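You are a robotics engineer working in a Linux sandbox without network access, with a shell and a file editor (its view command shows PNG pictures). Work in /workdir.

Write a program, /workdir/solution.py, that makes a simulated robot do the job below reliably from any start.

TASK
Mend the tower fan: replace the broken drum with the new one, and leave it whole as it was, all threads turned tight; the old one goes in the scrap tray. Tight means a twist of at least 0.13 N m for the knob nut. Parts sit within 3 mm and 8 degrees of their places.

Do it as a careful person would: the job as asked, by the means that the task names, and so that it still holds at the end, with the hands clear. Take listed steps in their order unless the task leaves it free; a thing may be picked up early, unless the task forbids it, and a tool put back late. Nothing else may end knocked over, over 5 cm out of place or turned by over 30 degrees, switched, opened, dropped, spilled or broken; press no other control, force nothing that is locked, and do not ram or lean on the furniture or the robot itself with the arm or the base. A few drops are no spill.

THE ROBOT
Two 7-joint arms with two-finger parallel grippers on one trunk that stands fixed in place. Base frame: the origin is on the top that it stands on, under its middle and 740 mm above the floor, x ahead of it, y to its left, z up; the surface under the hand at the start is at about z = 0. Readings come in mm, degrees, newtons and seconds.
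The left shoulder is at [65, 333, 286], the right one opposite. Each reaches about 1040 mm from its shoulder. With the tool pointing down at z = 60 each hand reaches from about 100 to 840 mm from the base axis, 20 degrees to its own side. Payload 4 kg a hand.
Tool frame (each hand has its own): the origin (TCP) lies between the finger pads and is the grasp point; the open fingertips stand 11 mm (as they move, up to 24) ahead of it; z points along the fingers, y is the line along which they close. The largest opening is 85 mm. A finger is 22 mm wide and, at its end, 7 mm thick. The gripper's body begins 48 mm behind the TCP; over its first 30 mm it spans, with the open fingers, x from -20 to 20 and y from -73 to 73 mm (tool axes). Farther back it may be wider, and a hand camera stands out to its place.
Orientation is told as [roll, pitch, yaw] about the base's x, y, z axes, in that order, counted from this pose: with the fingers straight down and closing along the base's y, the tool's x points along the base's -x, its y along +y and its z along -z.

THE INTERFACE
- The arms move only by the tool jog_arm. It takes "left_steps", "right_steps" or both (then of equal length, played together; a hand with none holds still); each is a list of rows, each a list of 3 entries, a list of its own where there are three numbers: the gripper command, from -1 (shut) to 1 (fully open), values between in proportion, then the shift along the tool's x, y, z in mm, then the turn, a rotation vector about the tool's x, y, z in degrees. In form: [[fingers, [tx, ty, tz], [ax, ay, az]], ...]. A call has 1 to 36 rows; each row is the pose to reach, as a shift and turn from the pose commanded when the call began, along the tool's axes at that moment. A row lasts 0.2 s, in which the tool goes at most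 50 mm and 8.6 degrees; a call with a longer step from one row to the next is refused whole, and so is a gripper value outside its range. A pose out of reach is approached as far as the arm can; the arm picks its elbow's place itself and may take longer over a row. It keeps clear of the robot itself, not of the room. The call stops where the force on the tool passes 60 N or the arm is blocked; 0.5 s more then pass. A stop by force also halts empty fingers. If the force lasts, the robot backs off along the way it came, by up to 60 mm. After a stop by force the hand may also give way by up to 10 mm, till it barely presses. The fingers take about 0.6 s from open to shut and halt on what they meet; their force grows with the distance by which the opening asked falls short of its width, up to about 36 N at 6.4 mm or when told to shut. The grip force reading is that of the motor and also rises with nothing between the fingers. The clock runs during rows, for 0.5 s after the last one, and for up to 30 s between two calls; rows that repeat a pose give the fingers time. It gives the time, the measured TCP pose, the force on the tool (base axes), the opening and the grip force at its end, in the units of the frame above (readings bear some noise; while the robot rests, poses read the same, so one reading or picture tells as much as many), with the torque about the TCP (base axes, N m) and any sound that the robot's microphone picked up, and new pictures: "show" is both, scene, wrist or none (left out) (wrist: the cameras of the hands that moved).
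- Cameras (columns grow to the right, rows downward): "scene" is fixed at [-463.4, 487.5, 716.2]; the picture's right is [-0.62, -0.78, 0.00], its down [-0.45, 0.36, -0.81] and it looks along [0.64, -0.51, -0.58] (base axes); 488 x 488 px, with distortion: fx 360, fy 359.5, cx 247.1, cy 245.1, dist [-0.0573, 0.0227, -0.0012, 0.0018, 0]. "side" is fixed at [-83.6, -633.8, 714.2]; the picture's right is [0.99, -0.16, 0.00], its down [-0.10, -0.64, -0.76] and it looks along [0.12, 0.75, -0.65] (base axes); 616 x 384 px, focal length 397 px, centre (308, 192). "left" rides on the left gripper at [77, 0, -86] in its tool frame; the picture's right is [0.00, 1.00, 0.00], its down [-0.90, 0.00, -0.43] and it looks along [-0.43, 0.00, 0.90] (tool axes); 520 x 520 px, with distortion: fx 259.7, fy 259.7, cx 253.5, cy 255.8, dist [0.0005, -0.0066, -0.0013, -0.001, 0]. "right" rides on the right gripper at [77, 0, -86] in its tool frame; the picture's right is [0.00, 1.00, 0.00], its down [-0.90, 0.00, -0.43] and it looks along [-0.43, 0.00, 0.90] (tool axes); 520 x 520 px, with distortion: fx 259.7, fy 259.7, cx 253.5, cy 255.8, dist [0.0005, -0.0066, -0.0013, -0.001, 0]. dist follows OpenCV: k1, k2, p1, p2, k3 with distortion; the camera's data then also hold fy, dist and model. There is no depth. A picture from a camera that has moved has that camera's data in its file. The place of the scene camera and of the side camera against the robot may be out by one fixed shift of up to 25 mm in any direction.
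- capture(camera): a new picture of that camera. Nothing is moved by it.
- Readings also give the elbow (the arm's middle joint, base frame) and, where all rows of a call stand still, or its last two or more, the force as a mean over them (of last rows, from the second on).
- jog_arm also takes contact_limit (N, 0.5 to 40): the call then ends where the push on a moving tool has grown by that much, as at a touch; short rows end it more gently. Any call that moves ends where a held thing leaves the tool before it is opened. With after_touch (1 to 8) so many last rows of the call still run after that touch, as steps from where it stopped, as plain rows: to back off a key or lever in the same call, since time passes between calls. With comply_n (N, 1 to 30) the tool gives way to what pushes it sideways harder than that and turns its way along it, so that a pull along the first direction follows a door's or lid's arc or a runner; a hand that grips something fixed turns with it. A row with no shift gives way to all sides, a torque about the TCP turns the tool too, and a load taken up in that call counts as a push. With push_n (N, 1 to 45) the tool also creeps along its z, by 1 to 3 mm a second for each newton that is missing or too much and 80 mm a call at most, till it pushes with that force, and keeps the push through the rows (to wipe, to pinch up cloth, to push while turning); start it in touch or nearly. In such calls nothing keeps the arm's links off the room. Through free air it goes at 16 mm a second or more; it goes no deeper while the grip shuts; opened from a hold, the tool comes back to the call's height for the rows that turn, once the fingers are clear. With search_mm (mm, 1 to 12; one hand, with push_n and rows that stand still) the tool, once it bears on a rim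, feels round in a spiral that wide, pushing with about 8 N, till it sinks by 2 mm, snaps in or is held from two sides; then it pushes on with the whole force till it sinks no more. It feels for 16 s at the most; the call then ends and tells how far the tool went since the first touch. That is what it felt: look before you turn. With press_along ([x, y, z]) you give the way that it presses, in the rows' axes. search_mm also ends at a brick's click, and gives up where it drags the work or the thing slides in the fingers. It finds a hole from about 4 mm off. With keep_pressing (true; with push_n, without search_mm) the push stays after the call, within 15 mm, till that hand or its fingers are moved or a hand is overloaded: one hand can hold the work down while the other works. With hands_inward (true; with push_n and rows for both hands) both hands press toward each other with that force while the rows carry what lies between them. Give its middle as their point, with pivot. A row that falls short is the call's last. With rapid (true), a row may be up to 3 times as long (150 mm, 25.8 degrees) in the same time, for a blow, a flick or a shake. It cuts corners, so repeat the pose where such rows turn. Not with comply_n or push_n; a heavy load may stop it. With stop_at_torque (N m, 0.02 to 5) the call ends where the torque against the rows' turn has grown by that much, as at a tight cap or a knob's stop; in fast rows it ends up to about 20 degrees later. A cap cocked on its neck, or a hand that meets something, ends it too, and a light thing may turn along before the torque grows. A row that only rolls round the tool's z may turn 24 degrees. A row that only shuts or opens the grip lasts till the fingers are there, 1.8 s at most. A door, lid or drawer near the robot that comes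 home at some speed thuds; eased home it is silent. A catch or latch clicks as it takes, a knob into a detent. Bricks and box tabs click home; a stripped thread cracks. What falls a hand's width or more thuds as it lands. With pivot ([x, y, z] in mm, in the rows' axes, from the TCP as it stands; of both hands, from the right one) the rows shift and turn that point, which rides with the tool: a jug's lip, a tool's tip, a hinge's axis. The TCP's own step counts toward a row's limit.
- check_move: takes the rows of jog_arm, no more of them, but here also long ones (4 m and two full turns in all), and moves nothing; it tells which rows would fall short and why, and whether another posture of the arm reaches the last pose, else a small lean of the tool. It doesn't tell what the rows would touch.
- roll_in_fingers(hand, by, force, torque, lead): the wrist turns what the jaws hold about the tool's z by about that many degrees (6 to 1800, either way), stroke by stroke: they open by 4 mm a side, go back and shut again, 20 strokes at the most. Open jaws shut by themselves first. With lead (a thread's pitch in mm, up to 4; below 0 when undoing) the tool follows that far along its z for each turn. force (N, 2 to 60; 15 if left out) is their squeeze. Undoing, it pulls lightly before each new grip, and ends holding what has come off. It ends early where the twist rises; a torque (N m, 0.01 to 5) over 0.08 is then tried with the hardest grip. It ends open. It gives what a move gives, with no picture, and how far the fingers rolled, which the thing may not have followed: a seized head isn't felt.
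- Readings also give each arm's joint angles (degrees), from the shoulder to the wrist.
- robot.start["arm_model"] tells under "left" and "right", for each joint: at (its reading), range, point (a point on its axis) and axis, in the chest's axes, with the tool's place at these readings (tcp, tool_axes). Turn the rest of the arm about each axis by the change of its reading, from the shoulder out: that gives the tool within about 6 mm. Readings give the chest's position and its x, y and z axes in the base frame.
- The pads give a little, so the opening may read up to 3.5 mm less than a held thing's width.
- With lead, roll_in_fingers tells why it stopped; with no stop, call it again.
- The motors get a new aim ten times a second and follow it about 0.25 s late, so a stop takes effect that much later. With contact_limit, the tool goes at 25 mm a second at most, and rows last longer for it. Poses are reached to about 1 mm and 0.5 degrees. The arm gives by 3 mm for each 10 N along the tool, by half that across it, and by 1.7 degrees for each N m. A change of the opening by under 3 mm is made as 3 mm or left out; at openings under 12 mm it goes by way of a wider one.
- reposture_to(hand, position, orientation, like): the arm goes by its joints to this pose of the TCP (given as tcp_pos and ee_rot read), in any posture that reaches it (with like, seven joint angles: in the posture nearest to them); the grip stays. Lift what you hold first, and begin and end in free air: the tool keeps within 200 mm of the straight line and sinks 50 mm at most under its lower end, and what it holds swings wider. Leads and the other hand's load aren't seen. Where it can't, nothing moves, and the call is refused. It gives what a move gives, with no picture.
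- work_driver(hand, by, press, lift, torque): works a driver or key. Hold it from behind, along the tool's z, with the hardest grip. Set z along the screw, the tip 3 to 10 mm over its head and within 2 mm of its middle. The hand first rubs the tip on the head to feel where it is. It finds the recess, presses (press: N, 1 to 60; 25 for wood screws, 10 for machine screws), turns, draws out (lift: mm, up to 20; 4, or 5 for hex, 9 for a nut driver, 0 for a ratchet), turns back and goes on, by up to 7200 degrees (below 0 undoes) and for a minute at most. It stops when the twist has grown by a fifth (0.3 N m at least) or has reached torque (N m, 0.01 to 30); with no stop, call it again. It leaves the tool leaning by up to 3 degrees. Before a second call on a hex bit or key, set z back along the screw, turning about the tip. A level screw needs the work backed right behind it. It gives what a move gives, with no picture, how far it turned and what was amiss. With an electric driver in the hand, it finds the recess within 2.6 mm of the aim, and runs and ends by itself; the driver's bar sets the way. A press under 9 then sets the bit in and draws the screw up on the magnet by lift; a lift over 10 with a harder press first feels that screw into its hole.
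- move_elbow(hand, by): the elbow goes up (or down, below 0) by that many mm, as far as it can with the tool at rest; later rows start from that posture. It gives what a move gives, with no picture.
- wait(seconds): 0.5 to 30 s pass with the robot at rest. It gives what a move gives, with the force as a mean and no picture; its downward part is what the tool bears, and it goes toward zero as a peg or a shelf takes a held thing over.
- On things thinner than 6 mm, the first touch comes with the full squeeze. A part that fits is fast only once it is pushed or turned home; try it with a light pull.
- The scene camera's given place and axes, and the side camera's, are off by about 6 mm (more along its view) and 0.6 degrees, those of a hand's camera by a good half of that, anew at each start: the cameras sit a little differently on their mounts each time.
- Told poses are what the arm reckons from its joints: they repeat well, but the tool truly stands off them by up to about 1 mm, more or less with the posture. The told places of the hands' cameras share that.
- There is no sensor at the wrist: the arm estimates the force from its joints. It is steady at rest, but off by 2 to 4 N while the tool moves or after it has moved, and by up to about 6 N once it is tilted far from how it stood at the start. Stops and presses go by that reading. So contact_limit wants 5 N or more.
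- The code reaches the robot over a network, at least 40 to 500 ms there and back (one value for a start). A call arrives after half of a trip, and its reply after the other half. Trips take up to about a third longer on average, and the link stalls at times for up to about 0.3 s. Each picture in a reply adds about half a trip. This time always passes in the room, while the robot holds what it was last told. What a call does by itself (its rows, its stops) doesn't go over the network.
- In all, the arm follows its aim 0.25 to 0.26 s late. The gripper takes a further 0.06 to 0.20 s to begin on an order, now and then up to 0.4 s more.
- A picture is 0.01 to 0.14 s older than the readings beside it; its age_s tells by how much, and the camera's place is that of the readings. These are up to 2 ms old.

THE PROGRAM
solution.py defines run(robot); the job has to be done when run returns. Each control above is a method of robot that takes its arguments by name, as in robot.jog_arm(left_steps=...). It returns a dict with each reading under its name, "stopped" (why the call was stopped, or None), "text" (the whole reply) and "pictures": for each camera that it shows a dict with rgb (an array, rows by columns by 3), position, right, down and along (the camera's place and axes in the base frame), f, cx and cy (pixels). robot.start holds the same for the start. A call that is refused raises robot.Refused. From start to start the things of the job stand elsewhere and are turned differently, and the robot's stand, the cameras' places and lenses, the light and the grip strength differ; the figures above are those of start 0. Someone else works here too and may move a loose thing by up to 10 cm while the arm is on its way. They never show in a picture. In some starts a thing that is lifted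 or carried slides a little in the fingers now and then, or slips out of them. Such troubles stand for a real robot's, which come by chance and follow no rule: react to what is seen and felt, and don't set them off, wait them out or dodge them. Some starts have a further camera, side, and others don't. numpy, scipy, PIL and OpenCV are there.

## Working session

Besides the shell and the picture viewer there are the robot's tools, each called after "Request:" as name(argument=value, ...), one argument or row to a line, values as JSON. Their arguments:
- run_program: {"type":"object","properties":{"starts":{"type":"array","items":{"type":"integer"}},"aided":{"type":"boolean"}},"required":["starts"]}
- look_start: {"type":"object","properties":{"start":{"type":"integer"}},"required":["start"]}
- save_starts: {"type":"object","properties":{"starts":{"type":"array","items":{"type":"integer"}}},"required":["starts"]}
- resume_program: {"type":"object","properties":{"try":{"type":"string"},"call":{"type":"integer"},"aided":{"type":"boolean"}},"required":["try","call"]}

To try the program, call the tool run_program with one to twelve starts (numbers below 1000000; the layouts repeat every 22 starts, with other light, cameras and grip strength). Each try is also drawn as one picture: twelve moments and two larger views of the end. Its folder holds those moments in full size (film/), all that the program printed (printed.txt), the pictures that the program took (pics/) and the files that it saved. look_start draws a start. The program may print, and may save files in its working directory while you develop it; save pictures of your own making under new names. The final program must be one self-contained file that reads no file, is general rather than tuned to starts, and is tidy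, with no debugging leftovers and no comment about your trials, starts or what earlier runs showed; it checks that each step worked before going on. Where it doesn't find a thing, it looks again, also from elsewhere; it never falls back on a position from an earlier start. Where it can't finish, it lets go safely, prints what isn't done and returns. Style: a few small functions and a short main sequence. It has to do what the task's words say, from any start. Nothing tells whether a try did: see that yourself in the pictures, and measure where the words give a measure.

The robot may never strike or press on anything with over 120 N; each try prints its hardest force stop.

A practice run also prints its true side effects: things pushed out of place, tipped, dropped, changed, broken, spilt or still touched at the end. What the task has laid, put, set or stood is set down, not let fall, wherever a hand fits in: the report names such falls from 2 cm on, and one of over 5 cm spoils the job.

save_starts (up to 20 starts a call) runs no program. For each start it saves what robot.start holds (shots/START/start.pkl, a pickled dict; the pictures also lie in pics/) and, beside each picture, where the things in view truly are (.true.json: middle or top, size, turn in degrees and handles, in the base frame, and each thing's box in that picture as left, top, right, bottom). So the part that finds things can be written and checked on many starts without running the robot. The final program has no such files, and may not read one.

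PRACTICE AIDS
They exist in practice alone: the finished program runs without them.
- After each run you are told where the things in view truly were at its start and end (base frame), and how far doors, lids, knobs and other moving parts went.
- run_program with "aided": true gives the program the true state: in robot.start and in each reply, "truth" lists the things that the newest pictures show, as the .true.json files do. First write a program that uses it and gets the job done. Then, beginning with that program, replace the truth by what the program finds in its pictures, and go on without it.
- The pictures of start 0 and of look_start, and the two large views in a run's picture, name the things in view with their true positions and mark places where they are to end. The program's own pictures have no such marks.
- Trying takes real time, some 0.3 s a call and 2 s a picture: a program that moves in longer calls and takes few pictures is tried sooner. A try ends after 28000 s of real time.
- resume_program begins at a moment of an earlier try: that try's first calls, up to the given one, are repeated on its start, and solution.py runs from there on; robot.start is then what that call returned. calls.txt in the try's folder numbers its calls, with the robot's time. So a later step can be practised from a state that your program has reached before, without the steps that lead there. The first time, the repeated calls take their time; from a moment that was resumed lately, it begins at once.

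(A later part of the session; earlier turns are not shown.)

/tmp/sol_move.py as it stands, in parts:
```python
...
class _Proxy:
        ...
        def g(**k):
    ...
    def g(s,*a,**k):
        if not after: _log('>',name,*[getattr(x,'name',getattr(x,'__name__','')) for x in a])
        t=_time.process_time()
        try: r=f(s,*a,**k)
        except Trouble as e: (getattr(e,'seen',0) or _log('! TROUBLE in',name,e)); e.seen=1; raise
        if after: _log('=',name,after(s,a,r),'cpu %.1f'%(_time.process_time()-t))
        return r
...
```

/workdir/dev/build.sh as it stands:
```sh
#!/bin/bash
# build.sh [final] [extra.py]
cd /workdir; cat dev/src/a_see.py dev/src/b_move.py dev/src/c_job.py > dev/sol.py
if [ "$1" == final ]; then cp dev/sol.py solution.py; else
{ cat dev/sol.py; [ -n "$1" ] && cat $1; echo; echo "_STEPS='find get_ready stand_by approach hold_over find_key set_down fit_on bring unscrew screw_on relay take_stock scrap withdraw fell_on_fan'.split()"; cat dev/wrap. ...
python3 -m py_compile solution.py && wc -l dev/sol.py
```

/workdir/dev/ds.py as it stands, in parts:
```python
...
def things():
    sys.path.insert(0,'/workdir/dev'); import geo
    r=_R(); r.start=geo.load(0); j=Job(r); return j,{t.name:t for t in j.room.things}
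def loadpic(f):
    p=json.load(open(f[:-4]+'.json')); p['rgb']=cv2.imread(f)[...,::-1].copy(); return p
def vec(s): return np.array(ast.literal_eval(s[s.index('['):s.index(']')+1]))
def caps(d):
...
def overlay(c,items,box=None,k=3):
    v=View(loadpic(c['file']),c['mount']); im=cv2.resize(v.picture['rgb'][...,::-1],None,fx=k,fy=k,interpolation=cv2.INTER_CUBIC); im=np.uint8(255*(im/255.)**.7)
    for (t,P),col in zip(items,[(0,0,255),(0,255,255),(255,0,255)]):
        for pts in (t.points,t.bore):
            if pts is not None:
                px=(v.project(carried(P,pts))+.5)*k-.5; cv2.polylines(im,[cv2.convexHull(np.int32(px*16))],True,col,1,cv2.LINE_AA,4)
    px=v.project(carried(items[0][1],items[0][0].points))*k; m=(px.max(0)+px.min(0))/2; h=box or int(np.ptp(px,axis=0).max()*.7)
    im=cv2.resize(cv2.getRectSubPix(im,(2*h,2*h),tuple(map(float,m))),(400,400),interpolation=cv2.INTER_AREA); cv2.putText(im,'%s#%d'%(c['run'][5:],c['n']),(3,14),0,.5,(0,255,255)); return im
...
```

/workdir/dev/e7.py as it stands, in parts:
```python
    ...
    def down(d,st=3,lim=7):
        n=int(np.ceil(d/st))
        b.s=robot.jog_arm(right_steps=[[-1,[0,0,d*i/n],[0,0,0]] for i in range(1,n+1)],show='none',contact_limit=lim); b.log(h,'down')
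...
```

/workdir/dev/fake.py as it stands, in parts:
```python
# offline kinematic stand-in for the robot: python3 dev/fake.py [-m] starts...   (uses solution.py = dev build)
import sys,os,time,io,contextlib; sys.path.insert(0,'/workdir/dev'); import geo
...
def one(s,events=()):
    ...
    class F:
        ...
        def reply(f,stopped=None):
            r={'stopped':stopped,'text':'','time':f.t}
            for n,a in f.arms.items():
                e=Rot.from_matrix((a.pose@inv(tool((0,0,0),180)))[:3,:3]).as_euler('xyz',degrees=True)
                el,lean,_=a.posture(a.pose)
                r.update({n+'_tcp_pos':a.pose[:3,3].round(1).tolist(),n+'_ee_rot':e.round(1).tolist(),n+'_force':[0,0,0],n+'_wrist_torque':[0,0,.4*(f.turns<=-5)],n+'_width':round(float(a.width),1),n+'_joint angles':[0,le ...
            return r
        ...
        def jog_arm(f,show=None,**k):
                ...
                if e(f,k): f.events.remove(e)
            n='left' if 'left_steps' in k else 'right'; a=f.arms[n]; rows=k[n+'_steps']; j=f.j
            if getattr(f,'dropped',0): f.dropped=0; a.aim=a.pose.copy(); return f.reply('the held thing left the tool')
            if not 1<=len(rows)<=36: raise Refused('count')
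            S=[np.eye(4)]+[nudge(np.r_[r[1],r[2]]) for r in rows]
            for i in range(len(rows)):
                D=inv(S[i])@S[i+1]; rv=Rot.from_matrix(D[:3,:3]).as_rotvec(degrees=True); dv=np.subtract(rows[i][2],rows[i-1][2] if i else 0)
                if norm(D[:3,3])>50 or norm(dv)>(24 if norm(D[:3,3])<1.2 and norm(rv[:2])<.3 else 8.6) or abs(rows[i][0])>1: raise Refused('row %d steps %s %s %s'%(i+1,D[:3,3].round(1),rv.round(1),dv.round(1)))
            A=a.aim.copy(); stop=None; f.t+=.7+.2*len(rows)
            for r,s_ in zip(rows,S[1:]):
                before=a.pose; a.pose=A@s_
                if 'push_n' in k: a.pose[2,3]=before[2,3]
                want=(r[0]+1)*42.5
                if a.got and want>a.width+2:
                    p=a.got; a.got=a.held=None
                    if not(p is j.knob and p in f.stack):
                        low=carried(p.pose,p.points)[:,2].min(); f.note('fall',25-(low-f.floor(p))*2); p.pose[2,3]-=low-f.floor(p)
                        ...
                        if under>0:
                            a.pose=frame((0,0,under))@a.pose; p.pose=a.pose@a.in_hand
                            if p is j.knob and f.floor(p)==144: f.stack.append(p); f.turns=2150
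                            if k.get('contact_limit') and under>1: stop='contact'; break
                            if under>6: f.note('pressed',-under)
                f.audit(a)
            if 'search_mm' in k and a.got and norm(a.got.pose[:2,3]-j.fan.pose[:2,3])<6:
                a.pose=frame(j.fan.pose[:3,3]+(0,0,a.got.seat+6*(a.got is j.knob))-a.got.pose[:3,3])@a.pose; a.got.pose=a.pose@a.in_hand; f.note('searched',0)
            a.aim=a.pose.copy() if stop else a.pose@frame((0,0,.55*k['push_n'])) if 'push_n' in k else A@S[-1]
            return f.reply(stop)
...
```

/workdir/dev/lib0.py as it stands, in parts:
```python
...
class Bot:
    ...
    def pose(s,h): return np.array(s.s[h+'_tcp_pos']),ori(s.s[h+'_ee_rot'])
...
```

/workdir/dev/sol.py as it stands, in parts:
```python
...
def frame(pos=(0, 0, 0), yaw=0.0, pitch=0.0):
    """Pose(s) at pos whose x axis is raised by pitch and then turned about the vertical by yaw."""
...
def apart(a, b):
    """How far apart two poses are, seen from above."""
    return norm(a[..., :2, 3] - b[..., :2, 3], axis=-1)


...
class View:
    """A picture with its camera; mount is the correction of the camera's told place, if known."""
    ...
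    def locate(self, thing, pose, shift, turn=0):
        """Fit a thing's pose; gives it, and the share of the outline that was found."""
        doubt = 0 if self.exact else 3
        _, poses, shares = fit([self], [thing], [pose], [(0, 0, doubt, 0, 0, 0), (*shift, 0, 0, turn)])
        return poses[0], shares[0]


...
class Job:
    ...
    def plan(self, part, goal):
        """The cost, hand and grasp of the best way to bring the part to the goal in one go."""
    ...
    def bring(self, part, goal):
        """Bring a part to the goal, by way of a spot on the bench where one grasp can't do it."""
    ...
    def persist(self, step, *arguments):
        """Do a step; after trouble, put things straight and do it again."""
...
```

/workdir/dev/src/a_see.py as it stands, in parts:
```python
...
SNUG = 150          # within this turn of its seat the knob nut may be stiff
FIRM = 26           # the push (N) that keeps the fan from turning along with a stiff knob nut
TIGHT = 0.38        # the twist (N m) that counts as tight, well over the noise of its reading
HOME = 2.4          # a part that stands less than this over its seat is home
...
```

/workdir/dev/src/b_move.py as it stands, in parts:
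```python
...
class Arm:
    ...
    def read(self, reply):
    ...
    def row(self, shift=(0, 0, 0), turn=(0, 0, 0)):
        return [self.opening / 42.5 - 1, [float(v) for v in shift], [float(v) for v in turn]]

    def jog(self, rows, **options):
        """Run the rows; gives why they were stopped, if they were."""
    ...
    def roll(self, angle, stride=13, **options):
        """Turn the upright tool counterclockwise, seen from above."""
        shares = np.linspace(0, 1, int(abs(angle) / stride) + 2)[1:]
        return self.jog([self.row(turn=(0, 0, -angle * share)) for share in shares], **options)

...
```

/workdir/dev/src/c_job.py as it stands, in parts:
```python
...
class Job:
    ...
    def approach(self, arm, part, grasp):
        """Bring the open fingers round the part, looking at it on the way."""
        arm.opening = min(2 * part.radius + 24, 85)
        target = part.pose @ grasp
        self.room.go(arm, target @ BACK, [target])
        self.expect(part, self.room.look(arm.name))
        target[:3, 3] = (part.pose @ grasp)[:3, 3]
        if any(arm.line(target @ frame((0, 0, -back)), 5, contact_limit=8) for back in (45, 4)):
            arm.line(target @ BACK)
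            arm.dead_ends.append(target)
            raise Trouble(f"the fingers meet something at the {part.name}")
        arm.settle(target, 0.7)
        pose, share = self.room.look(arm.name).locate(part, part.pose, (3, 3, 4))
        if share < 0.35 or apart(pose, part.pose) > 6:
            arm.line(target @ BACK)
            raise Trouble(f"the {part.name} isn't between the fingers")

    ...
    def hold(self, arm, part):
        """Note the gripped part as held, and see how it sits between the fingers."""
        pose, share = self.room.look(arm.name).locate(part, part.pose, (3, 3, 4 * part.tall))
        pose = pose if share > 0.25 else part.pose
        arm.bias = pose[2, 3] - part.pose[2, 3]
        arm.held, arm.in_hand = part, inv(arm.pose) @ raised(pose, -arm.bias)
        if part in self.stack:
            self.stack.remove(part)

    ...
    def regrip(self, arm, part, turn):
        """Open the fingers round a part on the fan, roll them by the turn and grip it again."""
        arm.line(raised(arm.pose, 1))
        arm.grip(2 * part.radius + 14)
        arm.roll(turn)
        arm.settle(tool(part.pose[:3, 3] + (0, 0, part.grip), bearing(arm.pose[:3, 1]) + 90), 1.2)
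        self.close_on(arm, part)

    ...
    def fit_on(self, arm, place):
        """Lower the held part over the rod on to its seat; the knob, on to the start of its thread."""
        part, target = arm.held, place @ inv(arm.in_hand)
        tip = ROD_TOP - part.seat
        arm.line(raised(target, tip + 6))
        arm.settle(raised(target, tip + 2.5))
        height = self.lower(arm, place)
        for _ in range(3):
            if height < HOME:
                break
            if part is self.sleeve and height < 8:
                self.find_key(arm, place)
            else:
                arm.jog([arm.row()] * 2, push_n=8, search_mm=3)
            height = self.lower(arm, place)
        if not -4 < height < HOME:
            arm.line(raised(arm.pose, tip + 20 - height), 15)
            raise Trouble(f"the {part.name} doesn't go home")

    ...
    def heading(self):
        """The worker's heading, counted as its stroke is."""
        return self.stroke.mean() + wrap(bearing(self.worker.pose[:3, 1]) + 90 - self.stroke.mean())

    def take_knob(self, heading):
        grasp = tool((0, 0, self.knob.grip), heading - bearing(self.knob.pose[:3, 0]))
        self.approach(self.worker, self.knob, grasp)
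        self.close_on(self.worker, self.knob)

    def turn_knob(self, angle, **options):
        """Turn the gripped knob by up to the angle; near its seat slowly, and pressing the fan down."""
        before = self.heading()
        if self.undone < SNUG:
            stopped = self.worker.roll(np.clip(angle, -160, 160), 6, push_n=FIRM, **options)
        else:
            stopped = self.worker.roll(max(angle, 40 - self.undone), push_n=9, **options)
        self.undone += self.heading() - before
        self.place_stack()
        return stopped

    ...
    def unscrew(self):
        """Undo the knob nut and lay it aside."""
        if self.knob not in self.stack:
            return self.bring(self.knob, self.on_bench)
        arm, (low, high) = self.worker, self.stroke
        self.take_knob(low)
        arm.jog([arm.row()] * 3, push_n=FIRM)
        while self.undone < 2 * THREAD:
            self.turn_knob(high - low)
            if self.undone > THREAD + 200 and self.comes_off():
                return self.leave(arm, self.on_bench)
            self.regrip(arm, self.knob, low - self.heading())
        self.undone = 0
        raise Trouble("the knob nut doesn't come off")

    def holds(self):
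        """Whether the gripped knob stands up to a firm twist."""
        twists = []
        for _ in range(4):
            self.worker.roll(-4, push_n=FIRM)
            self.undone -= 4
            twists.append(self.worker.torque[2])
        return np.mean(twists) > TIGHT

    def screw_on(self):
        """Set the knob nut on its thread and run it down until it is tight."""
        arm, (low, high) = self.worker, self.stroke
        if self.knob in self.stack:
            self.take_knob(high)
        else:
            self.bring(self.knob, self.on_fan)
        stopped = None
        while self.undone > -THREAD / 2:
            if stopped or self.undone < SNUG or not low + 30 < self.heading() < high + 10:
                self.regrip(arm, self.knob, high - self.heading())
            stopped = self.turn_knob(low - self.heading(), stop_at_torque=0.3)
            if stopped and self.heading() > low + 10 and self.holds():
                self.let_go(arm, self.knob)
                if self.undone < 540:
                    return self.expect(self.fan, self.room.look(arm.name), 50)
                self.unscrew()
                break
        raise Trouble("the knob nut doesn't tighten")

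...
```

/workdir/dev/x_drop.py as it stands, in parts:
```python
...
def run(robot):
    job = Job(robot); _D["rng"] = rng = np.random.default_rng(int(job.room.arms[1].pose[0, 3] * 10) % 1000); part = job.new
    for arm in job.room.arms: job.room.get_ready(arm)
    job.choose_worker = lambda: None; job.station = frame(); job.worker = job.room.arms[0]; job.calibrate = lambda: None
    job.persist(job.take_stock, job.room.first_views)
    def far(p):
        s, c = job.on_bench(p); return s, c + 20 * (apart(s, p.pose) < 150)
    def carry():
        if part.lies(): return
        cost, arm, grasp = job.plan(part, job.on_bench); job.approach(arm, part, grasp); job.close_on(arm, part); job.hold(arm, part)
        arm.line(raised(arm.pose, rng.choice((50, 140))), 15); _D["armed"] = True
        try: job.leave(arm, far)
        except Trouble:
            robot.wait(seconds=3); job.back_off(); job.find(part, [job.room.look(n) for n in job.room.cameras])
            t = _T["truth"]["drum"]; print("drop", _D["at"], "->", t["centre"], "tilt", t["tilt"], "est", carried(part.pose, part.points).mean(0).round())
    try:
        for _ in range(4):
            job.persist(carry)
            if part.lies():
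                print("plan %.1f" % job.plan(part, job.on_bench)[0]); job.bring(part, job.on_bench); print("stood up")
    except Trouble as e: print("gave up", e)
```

```bash
cd /workdir && cat > dev/kn <<'EOF'
#!/bin/bash
awk -v a=$3 -v b=$4 '{n=substr($2,2)+0; if(n>=a&&n<=b)print}' runs/$1_start$2/log.txt | grep -E "jog_|holds" | sed -E 's/.*#([0-9]+) +jog_ . ([0-9]+) (\{[^}]*\})? *\((\[[^]]*\]), \[[^,]*,[^,]*,([^]]*)\]\) -> \[[^,]*,[^,]*,([^]]*)\] \[[^,]*,[^,]*,([^]]*)\] F \[[^,]*,[^,]*,([^]]*)\] Tz ([^ ]*) w ([^ ]*) q \[[^]]*\] *(STOP)?.*/#\1 n\2 \3 turn\5 z\6 yaw\7 Fz\8 T \9/; s/stop_at_torque/sat/; s/ cpu.*//'
EOF
chmod +x dev/kn; python3 - <<'EOF'
import re,glob,ast
for d in sorted(glob.glob('runs/023_start*')):
    L=[l for l in open(d+'/log.txt') if ' jog_' in l]; out=[]
    P=lambda l:(ast.literal_eval(re.search(r'-> (\[.*?\])',l)[1])[2],float(re.search(r'Tz (\S+)',l)[1]),float(re.search(r' w (\S+)',l)[1]))
    i=[k for k,l in enumerate(L) if "'push_n': 26" in l]
    print(d[-2:],'before',P(L[i[0]-1]),'push',P(L[i[0]]),'stroke',P(L[i[1]]),'after',P(L[i[1]+1]),P(L[i[1]+2]),'| end',P(L[i[-1]]),P(L[i[-1]+1]))
EOF
```

```text
66 before (165.6, -0.03, 31.7) push (163.7, 0.09, 31.7) stroke (162.2, -0.28, 31.7) after (166.2, -0.13, 31.7) (165.7, -0.18, 45.7) | end (161.8, 0.42, 31.7) (161.9, -0.13, 54.7)
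67 before (165.6, 0.14, 31.7) push (165.5, 0.12, 31.7) stroke (163.2, 0.01, 31.7) after (165.7, -0.04, 31.7) (165.4, 0.18, 45.7) | end (162.0, 0.58, 31.7) (161.9, 0.2, 55.4)
68 before (165.9, 0.13, 32.0) push (165.8, 0.15, 32.0) stroke (166.0, -0.05, 32.0) after (166.0, 0.05, 32.0) (166.0, 0.03, 45.6) | end (165.3, 0.43, 31.6) (165.3, -0.1, 55.6)
69 before (165.6, 0.09, 32.0) push (165.4, 0.06, 32.0) stroke (161.9, -0.21, 31.7) after (162.0, -0.15, 31.7) (161.8, -0.04, 45.6) | end (162.0, 0.6, 32.0) (161.9, 0.08, 55.7)
70 before (165.3, -0.21, 31.8) push (163.1, -0.02, 31.8) stroke (162.5, 0.01, 31.4) after (162.6, 0.05, 31.4) (160.3, 0.16, 45.5) | end (161.9, 0.47, 31.4) (161.8, -0.02, 55.5)
71 before (165.8, 0.12, 31.7) push (165.5, 0.13, 31.7) stroke (164.9, -0.07, 31.7) after (165.2, -0.05, 31.7) (165.0, -0.04, 45.5) | end (162.9, 0.42, 31.9) (162.8, 0.08, 55.7)
72 before (165.1, -0.13, 31.5) push (165.0, -0.1, 31.5) stroke (165.0, 0.06, 31.5) after (167.4, 0.06, 31.5) (167.7, 0.07, 45.2) | end (164.6, 0.53, 31.5) (164.5, 0.05, 55.5)
73 before (165.9, 0.13, 31.6) push (165.8, 0.15, 31.6) stroke (163.3, 0.08, 31.6) after (163.6, 0.16, 31.6) (165.8, 0.0, 45.2) | end (161.9, 0.51, 32.0) (161.8, 0.05, 55.9)
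74 before (165.3, 0.08, 31.5) push (165.2, 0.02, 31.5) stroke (163.5, 0.03, 31.1) after (163.5, 0.05, 31.1) (163.6, 0.04, 45.5) | end (161.8, 0.43, 31.8) (161.7, 0.02, 55.6)
75 before (165.5, -0.11, 31.6) push (165.3, -0.05, 31.6) stroke (162.4, 0.06, 31.1) after (166.1, 0.02, 31.1) (165.7, -0.05, 45.1) | end (162.0, 0.66, 31.6) (162.0, 0.03, 55.2)
76 before (165.6, 0.15, 31.7) push (165.4, 0.19, 31.7) stroke (162.8, 0.16, 31.2) after (162.8, 0.18, 31.2) (162.8, 0.18, 45.5) | end (161.8, 0.66, 32.0) (161.8, 0.2, 55.6)
77 before (166.0, 0.1, 31.5) push (165.5, 0.13, 31.5) stroke (164.5, 0.07, 31.5) after (165.0, 0.12, 31.5) (164.7, 0.12, 45.6) | end (163.4, 0.37, 31.9) (163.4, 0.07, 55.6)
```

```bash
cd /workdir && cat > dev/t18.py <<'EOF'
import re,glob,ast,sys
for d in sorted(glob.glob('runs/%s_start*'%sys.argv[1])):
    L=[l for l in open(d+'/log.txt') if ' jog_' in l or '= holds' in l]
    def P(l):
        v=re.search(r'-> (\[.*?\]) (\[.*?\]) F (\[.*?\])',l); return ast.literal_eval(v[1])[2],float(re.search(r'Tz (\S+)',l)[1]),ast.literal_eval(v[2])[2],ast.literal_eval(v[3])[2]
    for i,l in enumerate(L):
        if '= holds' in l:
            k=i-1
            while 'stop_at_torque' not in L[k]: k-=1
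            r=P(L[k]); b=P(L[k-1]); a=P(L[i+1])
            print(d[-2:],l.split('holds')[1].split('cpu')[0].strip().ljust(20),'turned %4.0f'%((b[2]-r[2])%360),'T before %5.2f stop %5.2f after %5.2f'%(b[1],r[1],P(L[i+2])[1]),'net',['%5.2f'%(P(x)[1]-r[1]) for x in L[k+1:i]],'z',r[0],P(L[i-1])[0])
EOF
python3 dev/t18.py 023 | tr -d "'"; grep -h "truly, at the end\|truly, at the start" runs/019_start55/*.txt | cut -c1-120; grep "sight fan" runs/019_start55/log.txt | sed -n '1p;$p' | cut -c1-140
```

```text
66 False undone -18     turned   43 T before -0.12 stop -0.12 after -0.05 net [ 0.04,  0.29,  0.38,  0.40] z 162.2 161.8
66 False undone -47     turned   13 T before -0.12 stop  0.00 after -0.13 net [ 0.16,  0.32,  0.30,  0.25] z 162.3 162.2
66 True undone -74      turned   11 T before -0.06 stop -0.01 after -0.15 net [ 0.30,  0.40,  0.52,  0.43] z 162.0 161.8
67 False undone 1214    turned   55 T before  0.00 stop  0.20 after  0.15 net [-0.04, -0.10,  0.00, -0.03] z 169.1 168.8
67 False undone 413     turned  184 T before  0.14 stop  0.26 after  0.03 net [-0.02, -0.12, -0.05,  0.01] z 166.9 165.3
67 True undone -16      turned  114 T before  0.18 stop  0.20 after  0.15 net [-0.02,  0.22,  0.25,  0.38] z 162.1 162.0
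68 False undone 1560    turned   72 T before  0.02 stop  0.24 after  0.08 net [-0.20,  0.01,  0.06, -0.19] z 170.1 169.8
68 False undone 1359    turned  186 T before  0.02 stop  0.24 after  0.21 net [-0.13, -0.05,  0.07,  0.02] z 169.2 169.1
68 False undone 545     turned  198 T before  0.05 stop  0.23 after  0.25 net [-0.01, -0.12, -0.14, -0.18] z 167.2 167.2
68 False undone -29     turned   53 T before  0.11 stop  0.15 after  0.11 net [ 0.09,  0.12,  0.11,  0.08] z 165.2 164.7
68 True undone -47      turned    2 T before  0.13 stop  0.10 after -0.05 net [ 0.26,  0.24,  0.48,  0.33] z 166.0 165.3
69 False undone -15     turned   39 T before -0.03 stop -0.09 after  0.06 net [ 0.37,  0.38,  0.40,  0.50] z 162.1 162.0
69 False undone -36     turned    5 T before -0.18 stop -0.18 after  0.03 net [ 0.39,  0.42,  0.48,  0.58] z 164.8 162.4
69 True undone -56      turned    3 T before  0.04 stop -0.11 after -0.06 net [ 0.47,  0.54,  0.46,  0.71] z 165.0 162.0
70 False undone 1697    turned   76 T before -0.17 stop -0.11 after -0.02 net [ 0.25,  0.21,  0.25,  0.20] z 170.4 164.8
70 False undone 268     turned  214 T before -0.16 stop  0.11 after  0.16 net [ 0.00, -0.07, -0.11, -0.12] z 166.4 162.2
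70 False undone -4      turned   28 T before -0.09 stop  0.03 after -0.04 net [ 0.02,  0.01,  0.03,  0.21] z 162.1 162.0
70 True undone -36      turned   16 T before  0.00 stop -0.09 after -0.04 net [ 0.21,  0.57,  0.69,  0.56] z 162.0 161.9
71 True undone -38      turned  101 T before  0.06 stop  0.03 after -0.11 net [ 0.36,  0.24,  0.42,  0.39] z 164.4 162.9
72 True undone -50      turned   74 T before  0.05 stop  0.02 after  0.04 net [ 0.48,  0.39,  0.47,  0.51] z 165.4 164.6
73 False undone -10     turned  111 T before -0.07 stop  0.05 after  0.20 net [ 0.10,  0.16,  0.04,  0.44] z 162.0 161.9
73 False undone -52     turned   26 T before -0.04 stop -0.09 after -0.08 net [ 0.30,  0.43,  0.52,  0.55] z 161.9 161.7
73 False undone -71     turned    3 T before -0.10 stop -0.17 after  0.09 net [ 0.52,  0.46,  0.45,  0.42] z 166.1 163.3
73 True undone -92      turned    5 T before  0.04 stop -0.07 after -0.05 net [ 0.63,  0.69,  0.37,  0.58] z 164.4 161.9
74 False undone -27     turned   93 T before  0.02 stop  0.00 after  0.03 net [ 0.23,  0.30,  0.33,  0.37] z 163.1 161.9
74 False undone -47     turned    4 T before -0.09 stop -0.02 after  0.04 net [ 0.52,  0.30,  0.22,  0.34] z 165.1 161.7
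74 True undone -64      turned    1 T before  0.06 stop  0.10 after -0.07 net [ 0.44,  0.37,  0.25,  0.33] z 165.0 161.8
75 False undone -19     turned  145 T before -0.24 stop  0.01 after -0.14 net [ 0.07,  0.12,  0.01,  0.03] z 163.1 162.5
75 False undone -37     turned    3 T before -0.17 stop -0.09 after -0.05 net [ 0.24,  0.32,  0.26,  0.31] z 164.3 162.3
75 False undone -55     turned    2 T before -0.10 stop -0.12 after -0.10 net [ 0.23,  0.25,  0.46,  0.54] z 165.5 162.2
75 True undone -87      turned   16 T before -0.17 stop -0.14 after -0.14 net [ 0.34,  0.36,  0.66,  0.80] z 162.0 162.0
76 False undone 1404    turned  144 T before  0.01 stop  0.22 after  0.27 net [ 0.05,  0.08, -0.12,  0.04] z 169.1 168.3
76 True undone -42      turned   66 T before  0.28 stop  0.26 after  0.11 net [ 0.24,  0.30,  0.28,  0.40] z 162.6 161.8
77 False undone 1193    turned  196 T before -0.08 stop  0.00 after -0.02 net [ 0.11,  0.19, -0.04, -0.02] z 168.3 168.0
77 False undone -23     turned   47 T before  0.04 stop  0.23 after  0.07 net [ 0.03,  0.01,  0.08,  0.05] z 164.2 163.2
77 True undone -47      turned    8 T before  0.08 stop -0.02 after  0.00 net [ 0.47,  0.60,  0.54,  0.39] z 165.6 163.4
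  15.2 #11 = sight fan True [83.2, -93.0, 0.0] y60.1 t0.0 TRUE [86.0, -91.0] z0.0 y-30.0 t0 cpu 1.1
 600.6 #316 = sight fan True [89.4, -86.2, 0.0] y79.9 t0.0 TRUE [90.0, -86.0] z0.0 y170.0 t0 cpu 0.1
```

```bash
cd /workdir && cat dev/t13.py | head -30; cat dev/t10.py | head -20; python3 - <<'EOF'
exec(open('/workdir/dev/ds.py').read())
j,T=things(); C={c['n']:c for c in caps('runs/023_start67')}
k=T['knob nut']; ims=[overlay(C[247],[(k,frame((124.7,123.5,0))),(k,frame((130.7,126.9,-7.5)))],box=250)]
n=[n for n in sorted(C) if n>248][:2]; print(n)
ims+= [overlay(C[n[1]],[(k,frame((124.7,123.5,0)))],box=250)]
cv2.imwrite('pics/m.png',np.hstack(ims))
EOF
```

```text
# between-the-fingers check: shares with and without z slack
exec(open('/workdir/dev/ds.py').read())
import multiprocessing as mp; cv2.setNumThreads(1)
def one(d):
    j,T=things(); out=[]; C=caps(d); idx={c['n']:i for i,c in enumerate(C)}
    for l in open(d+'/log.txt'):
        m=re.search(r'#(\d+) = (hold) (.*?) (\[.*?\])',l)
        if not m or int(m[1])-idx.get(0,0)<0: continue
        c=C[idx[int(m[1])]-1]; t=T[m[3]]; P=tpose(c,m[3]); v=View(loadpic(c['file']),c['mount'] if c['cal'] else None)
        if P is None or P is False or c['n']!=int(m[1])-2: continue
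        g=frame(vec(m[4])); out.append((t.name,*[v.locate(t,frame(o)@g,(3,3,z))[1] for o,z in(((0,0,0),0),((0,0,0),4),((14,8,0),4),((-5,-15,0),4))]))
    return out
with mp.Pool(2) as Pl: O=sum(Pl.map(one,sorted(glob.glob('runs/%s_start*'%sys.argv[1]))),[])
for n in NAMES:
    v=np.array([o[1:] for o in O if o[0]==n])
    if len(v): print(n,len(v),'min',v.min(0),'median',np.median(v,0),'max',v.max(0))
exec(open('/workdir/dev/ds.py').read())
j,T=things(); ims=[]
for s,n,name in eval(sys.argv[1]):
    c=[c for c in caps(glob.glob('runs/%s_start%d'%(sys.argv[2],s))[0]) if c['n']==n][0]; t=T[name]
    P={k:tpose(c,k) for k in T}; P={k:p for k,p in P.items() if p is not None and p is not False}
    if 'scrap tray' in P: P['scrap tray']=frame((*P['scrap tray'][:2,3],0),c['truth']['scrap tray']['yaw'])
    j.stack=[T[k] for k in('broken drum','new drum','sleeve','top plate','knob nut') if k in P and 'fan' in P and apart(P[k],P['fan'])<4 and abs(P[k][2,3]-T[k].seat)<8]
    v=View(loadpic(c['file']),c['mount'] if c['cal'] else None)
    st=j.scan(t,v,P[name][:3,3]+(31,-42,0),t.stances[0]); pose,share=v.locate(t,st,(8,8,0),6*(not t.round)); p2,s2=v.locate(t,P[name],(8,8,0),6*(not t.round))
    print(s,n,'scan',st[:2,3]-P[name][:2,3],round(bearing((inv(P[name])@st)[:3,0])),share,j.likeness(t,v,pose[None]),'from truth',s2,j.likeness(t,v,p2[None]))
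    ims.append(overlay(c,[(t,P[name]),(t,st),(t,pose)]))
sheet(ims,4)
[252, 256]
```

View /workdir/pics/m.png

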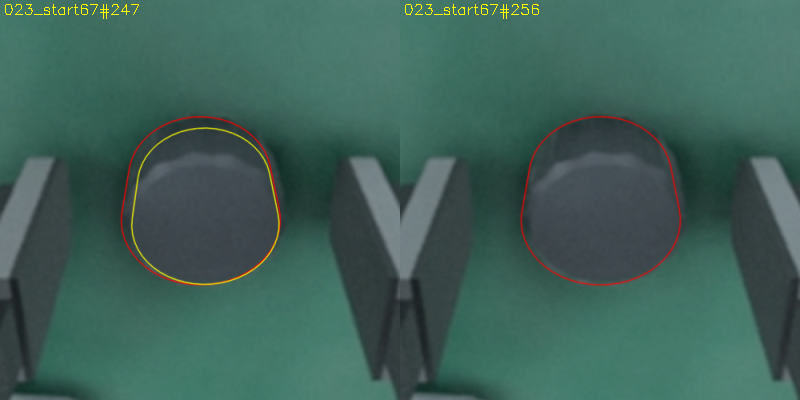

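```bash
cd /workdir && cat > dev/t13.py <<'EOF'
# between-the-fingers check: shares with various z slack
exec(open('/workdir/dev/ds.py').read())
import multiprocessing as mp; cv2.setNumThreads(1)
def one(d):
    j,T=things(); out=[]; C=caps(d); idx={c['n']:i for i,c in enumerate(C)}; L=open(d+'/log.txt').read().split('\n'); name=None
    for i,l in enumerate(L):
        m=re.search(r'> approach \w+ (.*?) *$',l)
        if m: name=m[1]; st=0
        if name and '= sight' in l: g=frame(vec(l),float(re.search(r'\] y(\S+)',l)[1])); onfan='sight fan' in l; st=1
        if name and 'capture' in l and st==1:
            c=C[idx[int(l.split()[1][1:])]]; t=T[name]; name=None; v=View(loadpic(c['file']),c['mount'] if c['cal'] else None)
            if onfan: g=g@frame((0,0,t.seat))
            r=[]
            for z in (0,2,4):
                p,s=v.locate(t,g,(3,3,z)); r+=[s,apart(p,g)]
            for o in ((14,8,0),(-5,-15,0)):
                p,s=v.locate(t,frame(o)@g,(3,3,2)); r+=[s>=.35 and apart(p,frame(o)@g)<=6]
            out.append((t.name+' fan'*onfan,*r))
    return out
with mp.Pool(2) as Pl: O=sum(Pl.map(one,sorted(sum([glob.glob('runs/%s_start*'%a) for a in sys.argv[1:]],[]))),[])
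for n in sorted({o[0] for o in O}):
    v=np.array([o[1:] for o in O if o[0]==n],float)
    print(n.ljust(16),len(v),'min share',v[:,0:6:2].min(0),'max apart',v[:,1:6:2].max(0),'passes when off',v[:,6:].mean(0))
EOF
time python3 dev/t13.py 019 023
```

```text
broken drum      23 min share [0.14 0.13 0.17] max apart [8.25 8.22 8.29] passes when off [0.04 0.09]
broken drum fan  24 min share [0.42 0.74 0.74] max apart [2.02 1.78 1.78] passes when off [0.08 0.  ]
knob nut         25 min share [0. 0. 0.] max apart [1.18 1.75 1.87] passes when off [0. 0.]
knob nut fan     24 min share [0.42 0.43 0.4 ] max apart [1.36 3.44 3.55] passes when off [0. 0.]
new drum         27 min share [0.68 0.79 0.78] max apart [0.8  1.26 1.26] passes when off [0.15 0.11]
sleeve           23 min share [0.27 0.64 0.64] max apart [1.09 0.82 0.83] passes when off [0. 0.]
sleeve fan       25 min share [0.09 0.52 0.53] max apart [1.66 1.32 1.32] passes when off [0. 0.]
top plate        25 min share [0.78 0.8  0.8 ] max apart [0.6  0.94 0.95] passes when off [0. 0.]
top plate fan    24 min share [0.69 0.68 0.68] max apart [1.03 1.07 1.07] passes when off [0. 0.]
real	1m6.388s
user	2m2.846s
sys	0m1.873s
```

```bash
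cd /workdir && grep -E "jog_ r|move r" runs/023_start72/log.txt | awk '{n=substr($2,2)+0; if(n<=112)print}' | tail -2 | cut -c1-250; awk '{n=substr($2,2)+0; if(n>=109&&n<=122)print}' runs/023_start72/log.txt | grep -v "CHECK\|fit \|capture" | cut -c1-200; cat runs/0{17,18,19,23}_start*/log.txt | grep CHECK | sed -E 's/.*fall short: //; s/[0-9.]+//g' | cut -c1-110 | sort | uniq -c | sort -rn | head
```

```text
  22.0 #12    jog_ r 5  ([-34.8, 43.9, -47.5], [-0.0, -25.0, -0.0]) -> [213.6, 9.5, 321.1] [0.4, 0.1, 30.0] F [-0.2, 0.0, 0.0] Tz -0.13 w 85.1 q [63, 9, -3, 94, 0, 77, 144]  
  27.9 #15    jog_ r 12  ([209.1, 314.9, -68.2], [0.0, 0.0, -35.0]) -> [-125.4, 176.8, 389.2] [-0.2, 0.0, 65.1] F [1.2, 0.3, 0.6] Tz -0.19 w 85.1 q [105, 34, -12, 45, 7, 102, 131]  
 237.8 #109 = hold top plate [141.0, -31.3, 124.0] y31.8 t0.0 inhand [0.9, 0.2, 25.2] y2.2 t0.3 TRUE [141.0, -31.0] z124.0 y122.0 t0 cpu 0.2
 239.2 #110    jog_ l 3  ([-0.1, -0.0, -44.2], [0.0, 0.0, 0.0]) -> [140.2, -31.5, 193.5] [-0.3, 0.0, -145.9] F [-1.2, 0.6, 2.6] Tz 0.02 w 58.1 q [80, 16, 4, 110, -2, 54, -110]  
 239.2 #110 > hold_over left on_bench
 239.2 #110 > stand_by right 
 239.2 #110 = route left 7 rows to [-83.0, 509.0, 75.0, 115.0, -0.0] cost [0.4, 0.1, 2.4] z [206, 163, 75] cpu 0.7
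 239.2 #111 = route left 9 rows to [-83.0, 509.0, 75.0, 115.0, -0.0] cost [0.2, 0.1, 2.4] z [210, 127, 75] cpu 1.2
 245.9 #113    move l 0 {'by': 250}  -> [140.0, -31.3, 193.2] [-0.3, 0.0, -146.0] F [-1.2, 0.6, 2.6] Tz 0.02 w 58.1 q [80, 16, 4, 110, -2, 54, -110]  ['left hand out of reach, approached as far as the
 245.9 #113 = route left 9 rows to [-83.0, 509.0, 75.0, 115.0, -0.0] cost [0.2, 0.1, 2.4] z [221, 133, 75] cpu 0.9
 245.9 #114 = route left 8 rows to [-83.0, 509.0, 75.0, 115.0, -0.0] cost [0.3, 0.1, 2.4] z [227, 142, 75] cpu 0.9
 245.9 #115 ! TROUBLE in hold_over the left hand finds no way
 248.6 #116    jog_ l 1  ([-0.0, -0.0, -6.8], [-0.0, -0.0, 0.0]) -> [140.8, -31.4, 200.9] [-0.3, 0.0, -146.0] F [-1.2, 0.0, 1.7] Tz -0.06 w 58.1 q [80, 16, 4, 109, -2, 55, -110]  
 248.6 #116 > take_stock
 248.6 #116 > hold_over left on_bench
 248.6 #116 > stand_by right 
 248.6 #116 = route left 8 rows to [-77.0, 597.0, 75.0, 129.0, -0.0] cost [0.2, 0.1, 0.0] z [197, 136, 75] cpu 0.6
 254.8 #118    jog_ l 8  ([-73.7, 215.5, 124.1], [-0.0, -0.0, -18.0]) -> [200.0, -251.5, 75.2] [0.2, 0.1, -127.6] F [-0.5, 0.1, 1.3] Tz 0.05 w 58.1 q [81, 52, 10, 70, -9, 59, -123]  
 254.8 #119 = watch_slide top plate [200.8, -250.9, 50.0] y50.2 t0.5 inhand [0.9, 0.2, 25.2] y2.2 t0.3 TRUE [201.0, -251.0] z50.0 y140.0 t0 cpu 0.2
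 254.8 #119 > set_down left 
 255.7 #120    jog_ l 1  ([0.1, -0.4, 15.0], [0.0, -0.0, 0.0]) -> [199.9, -251.1, 59.9] [-0.3, 0.0, -127.6] F [-1.3, -1.1, 2.9] Tz 0.15 w 58.1 q [81, 53, 9, 70, -9, 58, -123]  
 258.4 #121    jog_ l 9 {'contact_limit': 7} ([-0.0, 0.7, 40.9], [-0.0, -0.0, -0.0]) -> [200.0, -251.1, 25.0] [-0.3, 0.0, -127.6] F [-0.3, -1.0, 2.6] Tz 0.03 w 58.1 q [81, 56, 9, 72, -10, 54, -122] ST
 258.4 #121 = lower top plate -0.2 cpu 0.0
 259.3 #122    jog_ l 1  ([0.0, 0.0, 0.0], [0.0, 0.0, 0.0]) -> [200.0, -251.0, 24.8] [-0.3, 0.0, -127.6] F [-0.1, -1.5, 1.8] Tz 0.03 w 82.5 q [81, 56, 9, 72, -10, 54, -122]  
      4 row  (row : the arm would meet the robot's body; short by  mm and  degrees; another posture of the arm reaches
      4 row  (row : the arm would meet the other arm; short by  mm and  degrees; another posture of the arm reaches th
      3 row ,  (row : the arm would meet the robot's body; short by  mm and  degrees; another posture of the arm reach
      1 row  (row : joint ,  at its end ( is at the shoulder); short by  mm and  degrees; another posture of the arm r
```

```bash
cd /workdir && python3 - <<'EOF'
p='dev/src/c_job.py'; s=open(p).read()
def rep(a,b):
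    global s
    assert s.count(a)==1,a
    s=s.replace(a,b)
rep("locate(part, part.pose, (3, 3, 4))","locate(part, part.pose, (3, 3, 4 * part.tall))")
rep('''    def turn_knob(self, angle, **options):
        """Turn the gripped knob by up to the angle; near its seat slowly, and pressing the fan down."""
        before = self.heading()
        if self.undone < SNUG:
''','''    def turn_knob(self, angle, stiff, **options):
        """Turn the gripped knob by up to the angle; if it may be stiff, slowly and pressing the fan down."""
        before = self.heading()
        if stiff:
''')
rep("self.turn_knob(high - low)\n","self.turn_knob(high - low, self.undone < SNUG)\n")
rep('''        """Whether the gripped knob stands up to a firm twist."""
        twists = []
        for _ in range(4):
            self.worker.roll(-4, push_n=FIRM)
            self.undone -= 4
            twists.append(self.worker.torque[2])
        return np.mean(twists) > TIGHT
''','''        """Whether the gripped knob stands up to a firm twist."""
        at_rest, twists = max(self.worker.torque[2], 0), []
        for _ in range(4):
            self.turn_knob(-3.5, True)
            twists.append(self.worker.torque[2] - at_rest)
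        return np.mean(twists[1:]) > TIGHT
''')
rep('''            if stopped or self.undone < SNUG or not low + 30 < self.heading() < high + 10:
                self.regrip(arm, self.knob, high - self.heading())
            stopped = self.turn_knob(low - self.heading(), stop_at_torque=0.3)
            if stopped and self.heading() > low + 10 and self.holds():
''','''            stiff = stopped or self.undone < SNUG
            if stiff or not low + 30 < self.heading() < high + 10:
                self.regrip(arm, self.knob, high - self.heading())
            stopped = self.turn_knob(low - self.heading(), stiff, stop_at_torque=0.3)
            if stiff and stopped and self.heading() > high - 25 and self.holds():
''')
open(p,'w').write(s)
p='dev/src/a_see.py'; s=open(p).read()
rep("TIGHT = 0.38        # the twist (N m) that counts as tight, well over the noise of its reading","TIGHT = 0.27        # the twist (N m) that counts as tight: 0.13 and the noise of its reading")
open(p,'w').write(s)
EOF
sed -n '/def heading/,/the steps as a whole/p' dev/src/c_job.py
```

```text
    def heading(self):
        """The worker's heading, counted as its stroke is."""
        return self.stroke.mean() + wrap(bearing(self.worker.pose[:3, 1]) + 90 - self.stroke.mean())

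    def take_knob(self, heading):
        grasp = tool((0, 0, self.knob.grip), heading - bearing(self.knob.pose[:3, 0]))
        self.approach(self.worker, self.knob, grasp)
        self.close_on(self.worker, self.knob)

    def turn_knob(self, angle, stiff, **options):
        """Turn the gripped knob by up to the angle; if it may be stiff, slowly and pressing the fan down."""
        before = self.heading()
        if stiff:
            stopped = self.worker.roll(np.clip(angle, -160, 160), 6, push_n=FIRM, **options)
        else:
            stopped = self.worker.roll(max(angle, 40 - self.undone), push_n=9, **options)
        self.undone += self.heading() - before
        self.place_stack()
        return stopped

    def comes_off(self):
        """Lift the gripped knob; if the fan comes along, let it down again."""
        arm = self.worker
        self.hold(arm, self.knob)
        arm.line(raised(arm.pose, self.lift(self.knob, self.knob.pose)), 5)
        view, rise = self.watch_slide(arm), arm.height_over(self.knob.pose)
        stays, follows = (view.locate(self.plate, raised(self.plate.pose, z), (1.5, 1.5, 1))[1] for z in (0, rise))
        if stays > follows + 0.05:
            self.undone = THREAD
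            return True
        arm.line(raised(arm.pose, -rise), 3)
        arm.held = None
        self.stack.append(self.knob)
        return False

    def unscrew(self):
        """Undo the knob nut and lay it aside."""
        if self.knob not in self.stack:
            return self.bring(self.knob, self.on_bench)
        arm, (low, high) = self.worker, self.stroke
        self.take_knob(low)
        arm.jog([arm.row()] * 3, push_n=FIRM)
        while self.undone < 2 * THREAD:
            self.turn_knob(high - low, self.undone < SNUG)
            if self.undone > THREAD + 200 and self.comes_off():
                return self.leave(arm, self.on_bench)
            self.regrip(arm, self.knob, low - self.heading())
        self.undone = 0
        raise Trouble("the knob nut doesn't come off")

    def holds(self):
        """Whether the gripped knob stands up to a firm twist."""
        at_rest, twists = max(self.worker.torque[2], 0), []
        for _ in range(4):
            self.turn_knob(-3.5, True)
            twists.append(self.worker.torque[2] - at_rest)
        return np.mean(twists[1:]) > TIGHT

    def screw_on(self):
        """Set the knob nut on its thread and run it down until it is tight."""
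        arm, (low, high) = self.worker, self.stroke
        if self.knob in self.stack:
            self.take_knob(high)
        else:
            self.bring(self.knob, self.on_fan)
        stopped = None
        while self.undone > -THREAD / 2:
            stiff = stopped or self.undone < SNUG
            if stiff or not low + 30 < self.heading() < high + 10:
                self.regrip(arm, self.knob, high - self.heading())
            stopped = self.turn_knob(low - self.heading(), stiff, stop_at_torque=0.3)
            if stiff and stopped and self.heading() > high - 25 and self.holds():
                self.let_go(arm, self.knob)
                if self.undone < 540:
                    return self.expect(self.fan, self.room.look(arm.name), 50)
                self.unscrew()
                break
        raise Trouble("the knob nut doesn't tighten")

    # ---- the steps as a whole
```

```bash
cd /workdir && python3 - <<'EOF'
p='dev/src/c_job.py'; s=open(p).read()
def rep(a,b):
    global s
    assert s.count(a)==1,a
    s=s.replace(a,b)
rep('''        before = self.heading()
        if stiff:
            stopped = self.worker.roll(np.clip(angle, -160, 160), 6, push_n=FIRM, **options)
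        else:
            stopped = self.worker.roll(max(angle, 40 - self.undone), push_n=9, **options)
''','''        arm, before = self.worker, self.heading()
        if stiff and arm.force[2] < FIRM / 2:
            arm.jog([arm.row()] * 3, push_n=FIRM)
        if stiff:
            stopped = arm.roll(np.clip(angle, -160, 160), 6, push_n=FIRM, **options)
        else:
            stopped = arm.roll(max(angle, 40 - self.undone), push_n=9, **options)
''')
rep('''        self.take_knob(low)
        arm.jog([arm.row()] * 3, push_n=FIRM)
''','''        self.take_knob(low)
''')
rep('''        for _ in range(4):
            self.turn_knob(-3.5, True)
            twists.append(self.worker.torque[2] - at_rest)
        return np.mean(twists[1:]) > TIGHT
''','''        for _ in range(3):
            self.turn_knob(-4, True)
            twists.append(self.worker.torque[2] - at_rest)
        return np.mean(twists) > TIGHT
''')
open(p,'w').write(s)
p='dev/fake.py'; s=open(p).read()
rep("n+'_force':[0,0,0],n+'_wrist_torque':[0,0,.4*(f.turns<=-5)]","n+'_force':[0,0,getattr(f,'push',0)],n+'_wrist_torque':[0,0,.4*(f.turns<=-5 and not stopped and getattr(f,'push',0)>0)]")
rep("            A=a.aim.copy(); stop=None;","            f.push=k.get('push_n',0); A=a.aim.copy(); stop=None;")
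rep("a.aim=a.pose.copy() if stop else","f.push*=not stop; a.aim=a.pose.copy() if stop else")
open(p,'w').write(s)
EOF
dev/build.sh && dev/fk 0 1 | cut -c1-200
```

```text
1181 dev/sol.py
0 OK t451 cpu46 lifts 9 {'play': (12, '#0'), 'fall': (25, '#89')} 
1 OK t465 cpu49 lifts 9 {'play': (20, '#0'), 'fall': (25, '#211')} 
```

```bash
cd /workdir && python3 - <<'EOF'
p='dev/x_drop.py'; s=open(p).read()
s=s.replace('''print("plan %.1f" % job.plan(part, job.on_bench)[0]); job.bring(part, job.on_bench); print("stood up")''','''job.persist(job.bring, part, job.on_bench); print("stood up", _T["truth"]["drum"]["tilt"])''').replace("range(4)","range(3)").replace("(50, 140)","(70, 140)")
open(p,'w').write(s)
EOF
dev/build.sh dev/x_drop.py
```

```text
1181 dev/sol.py
```

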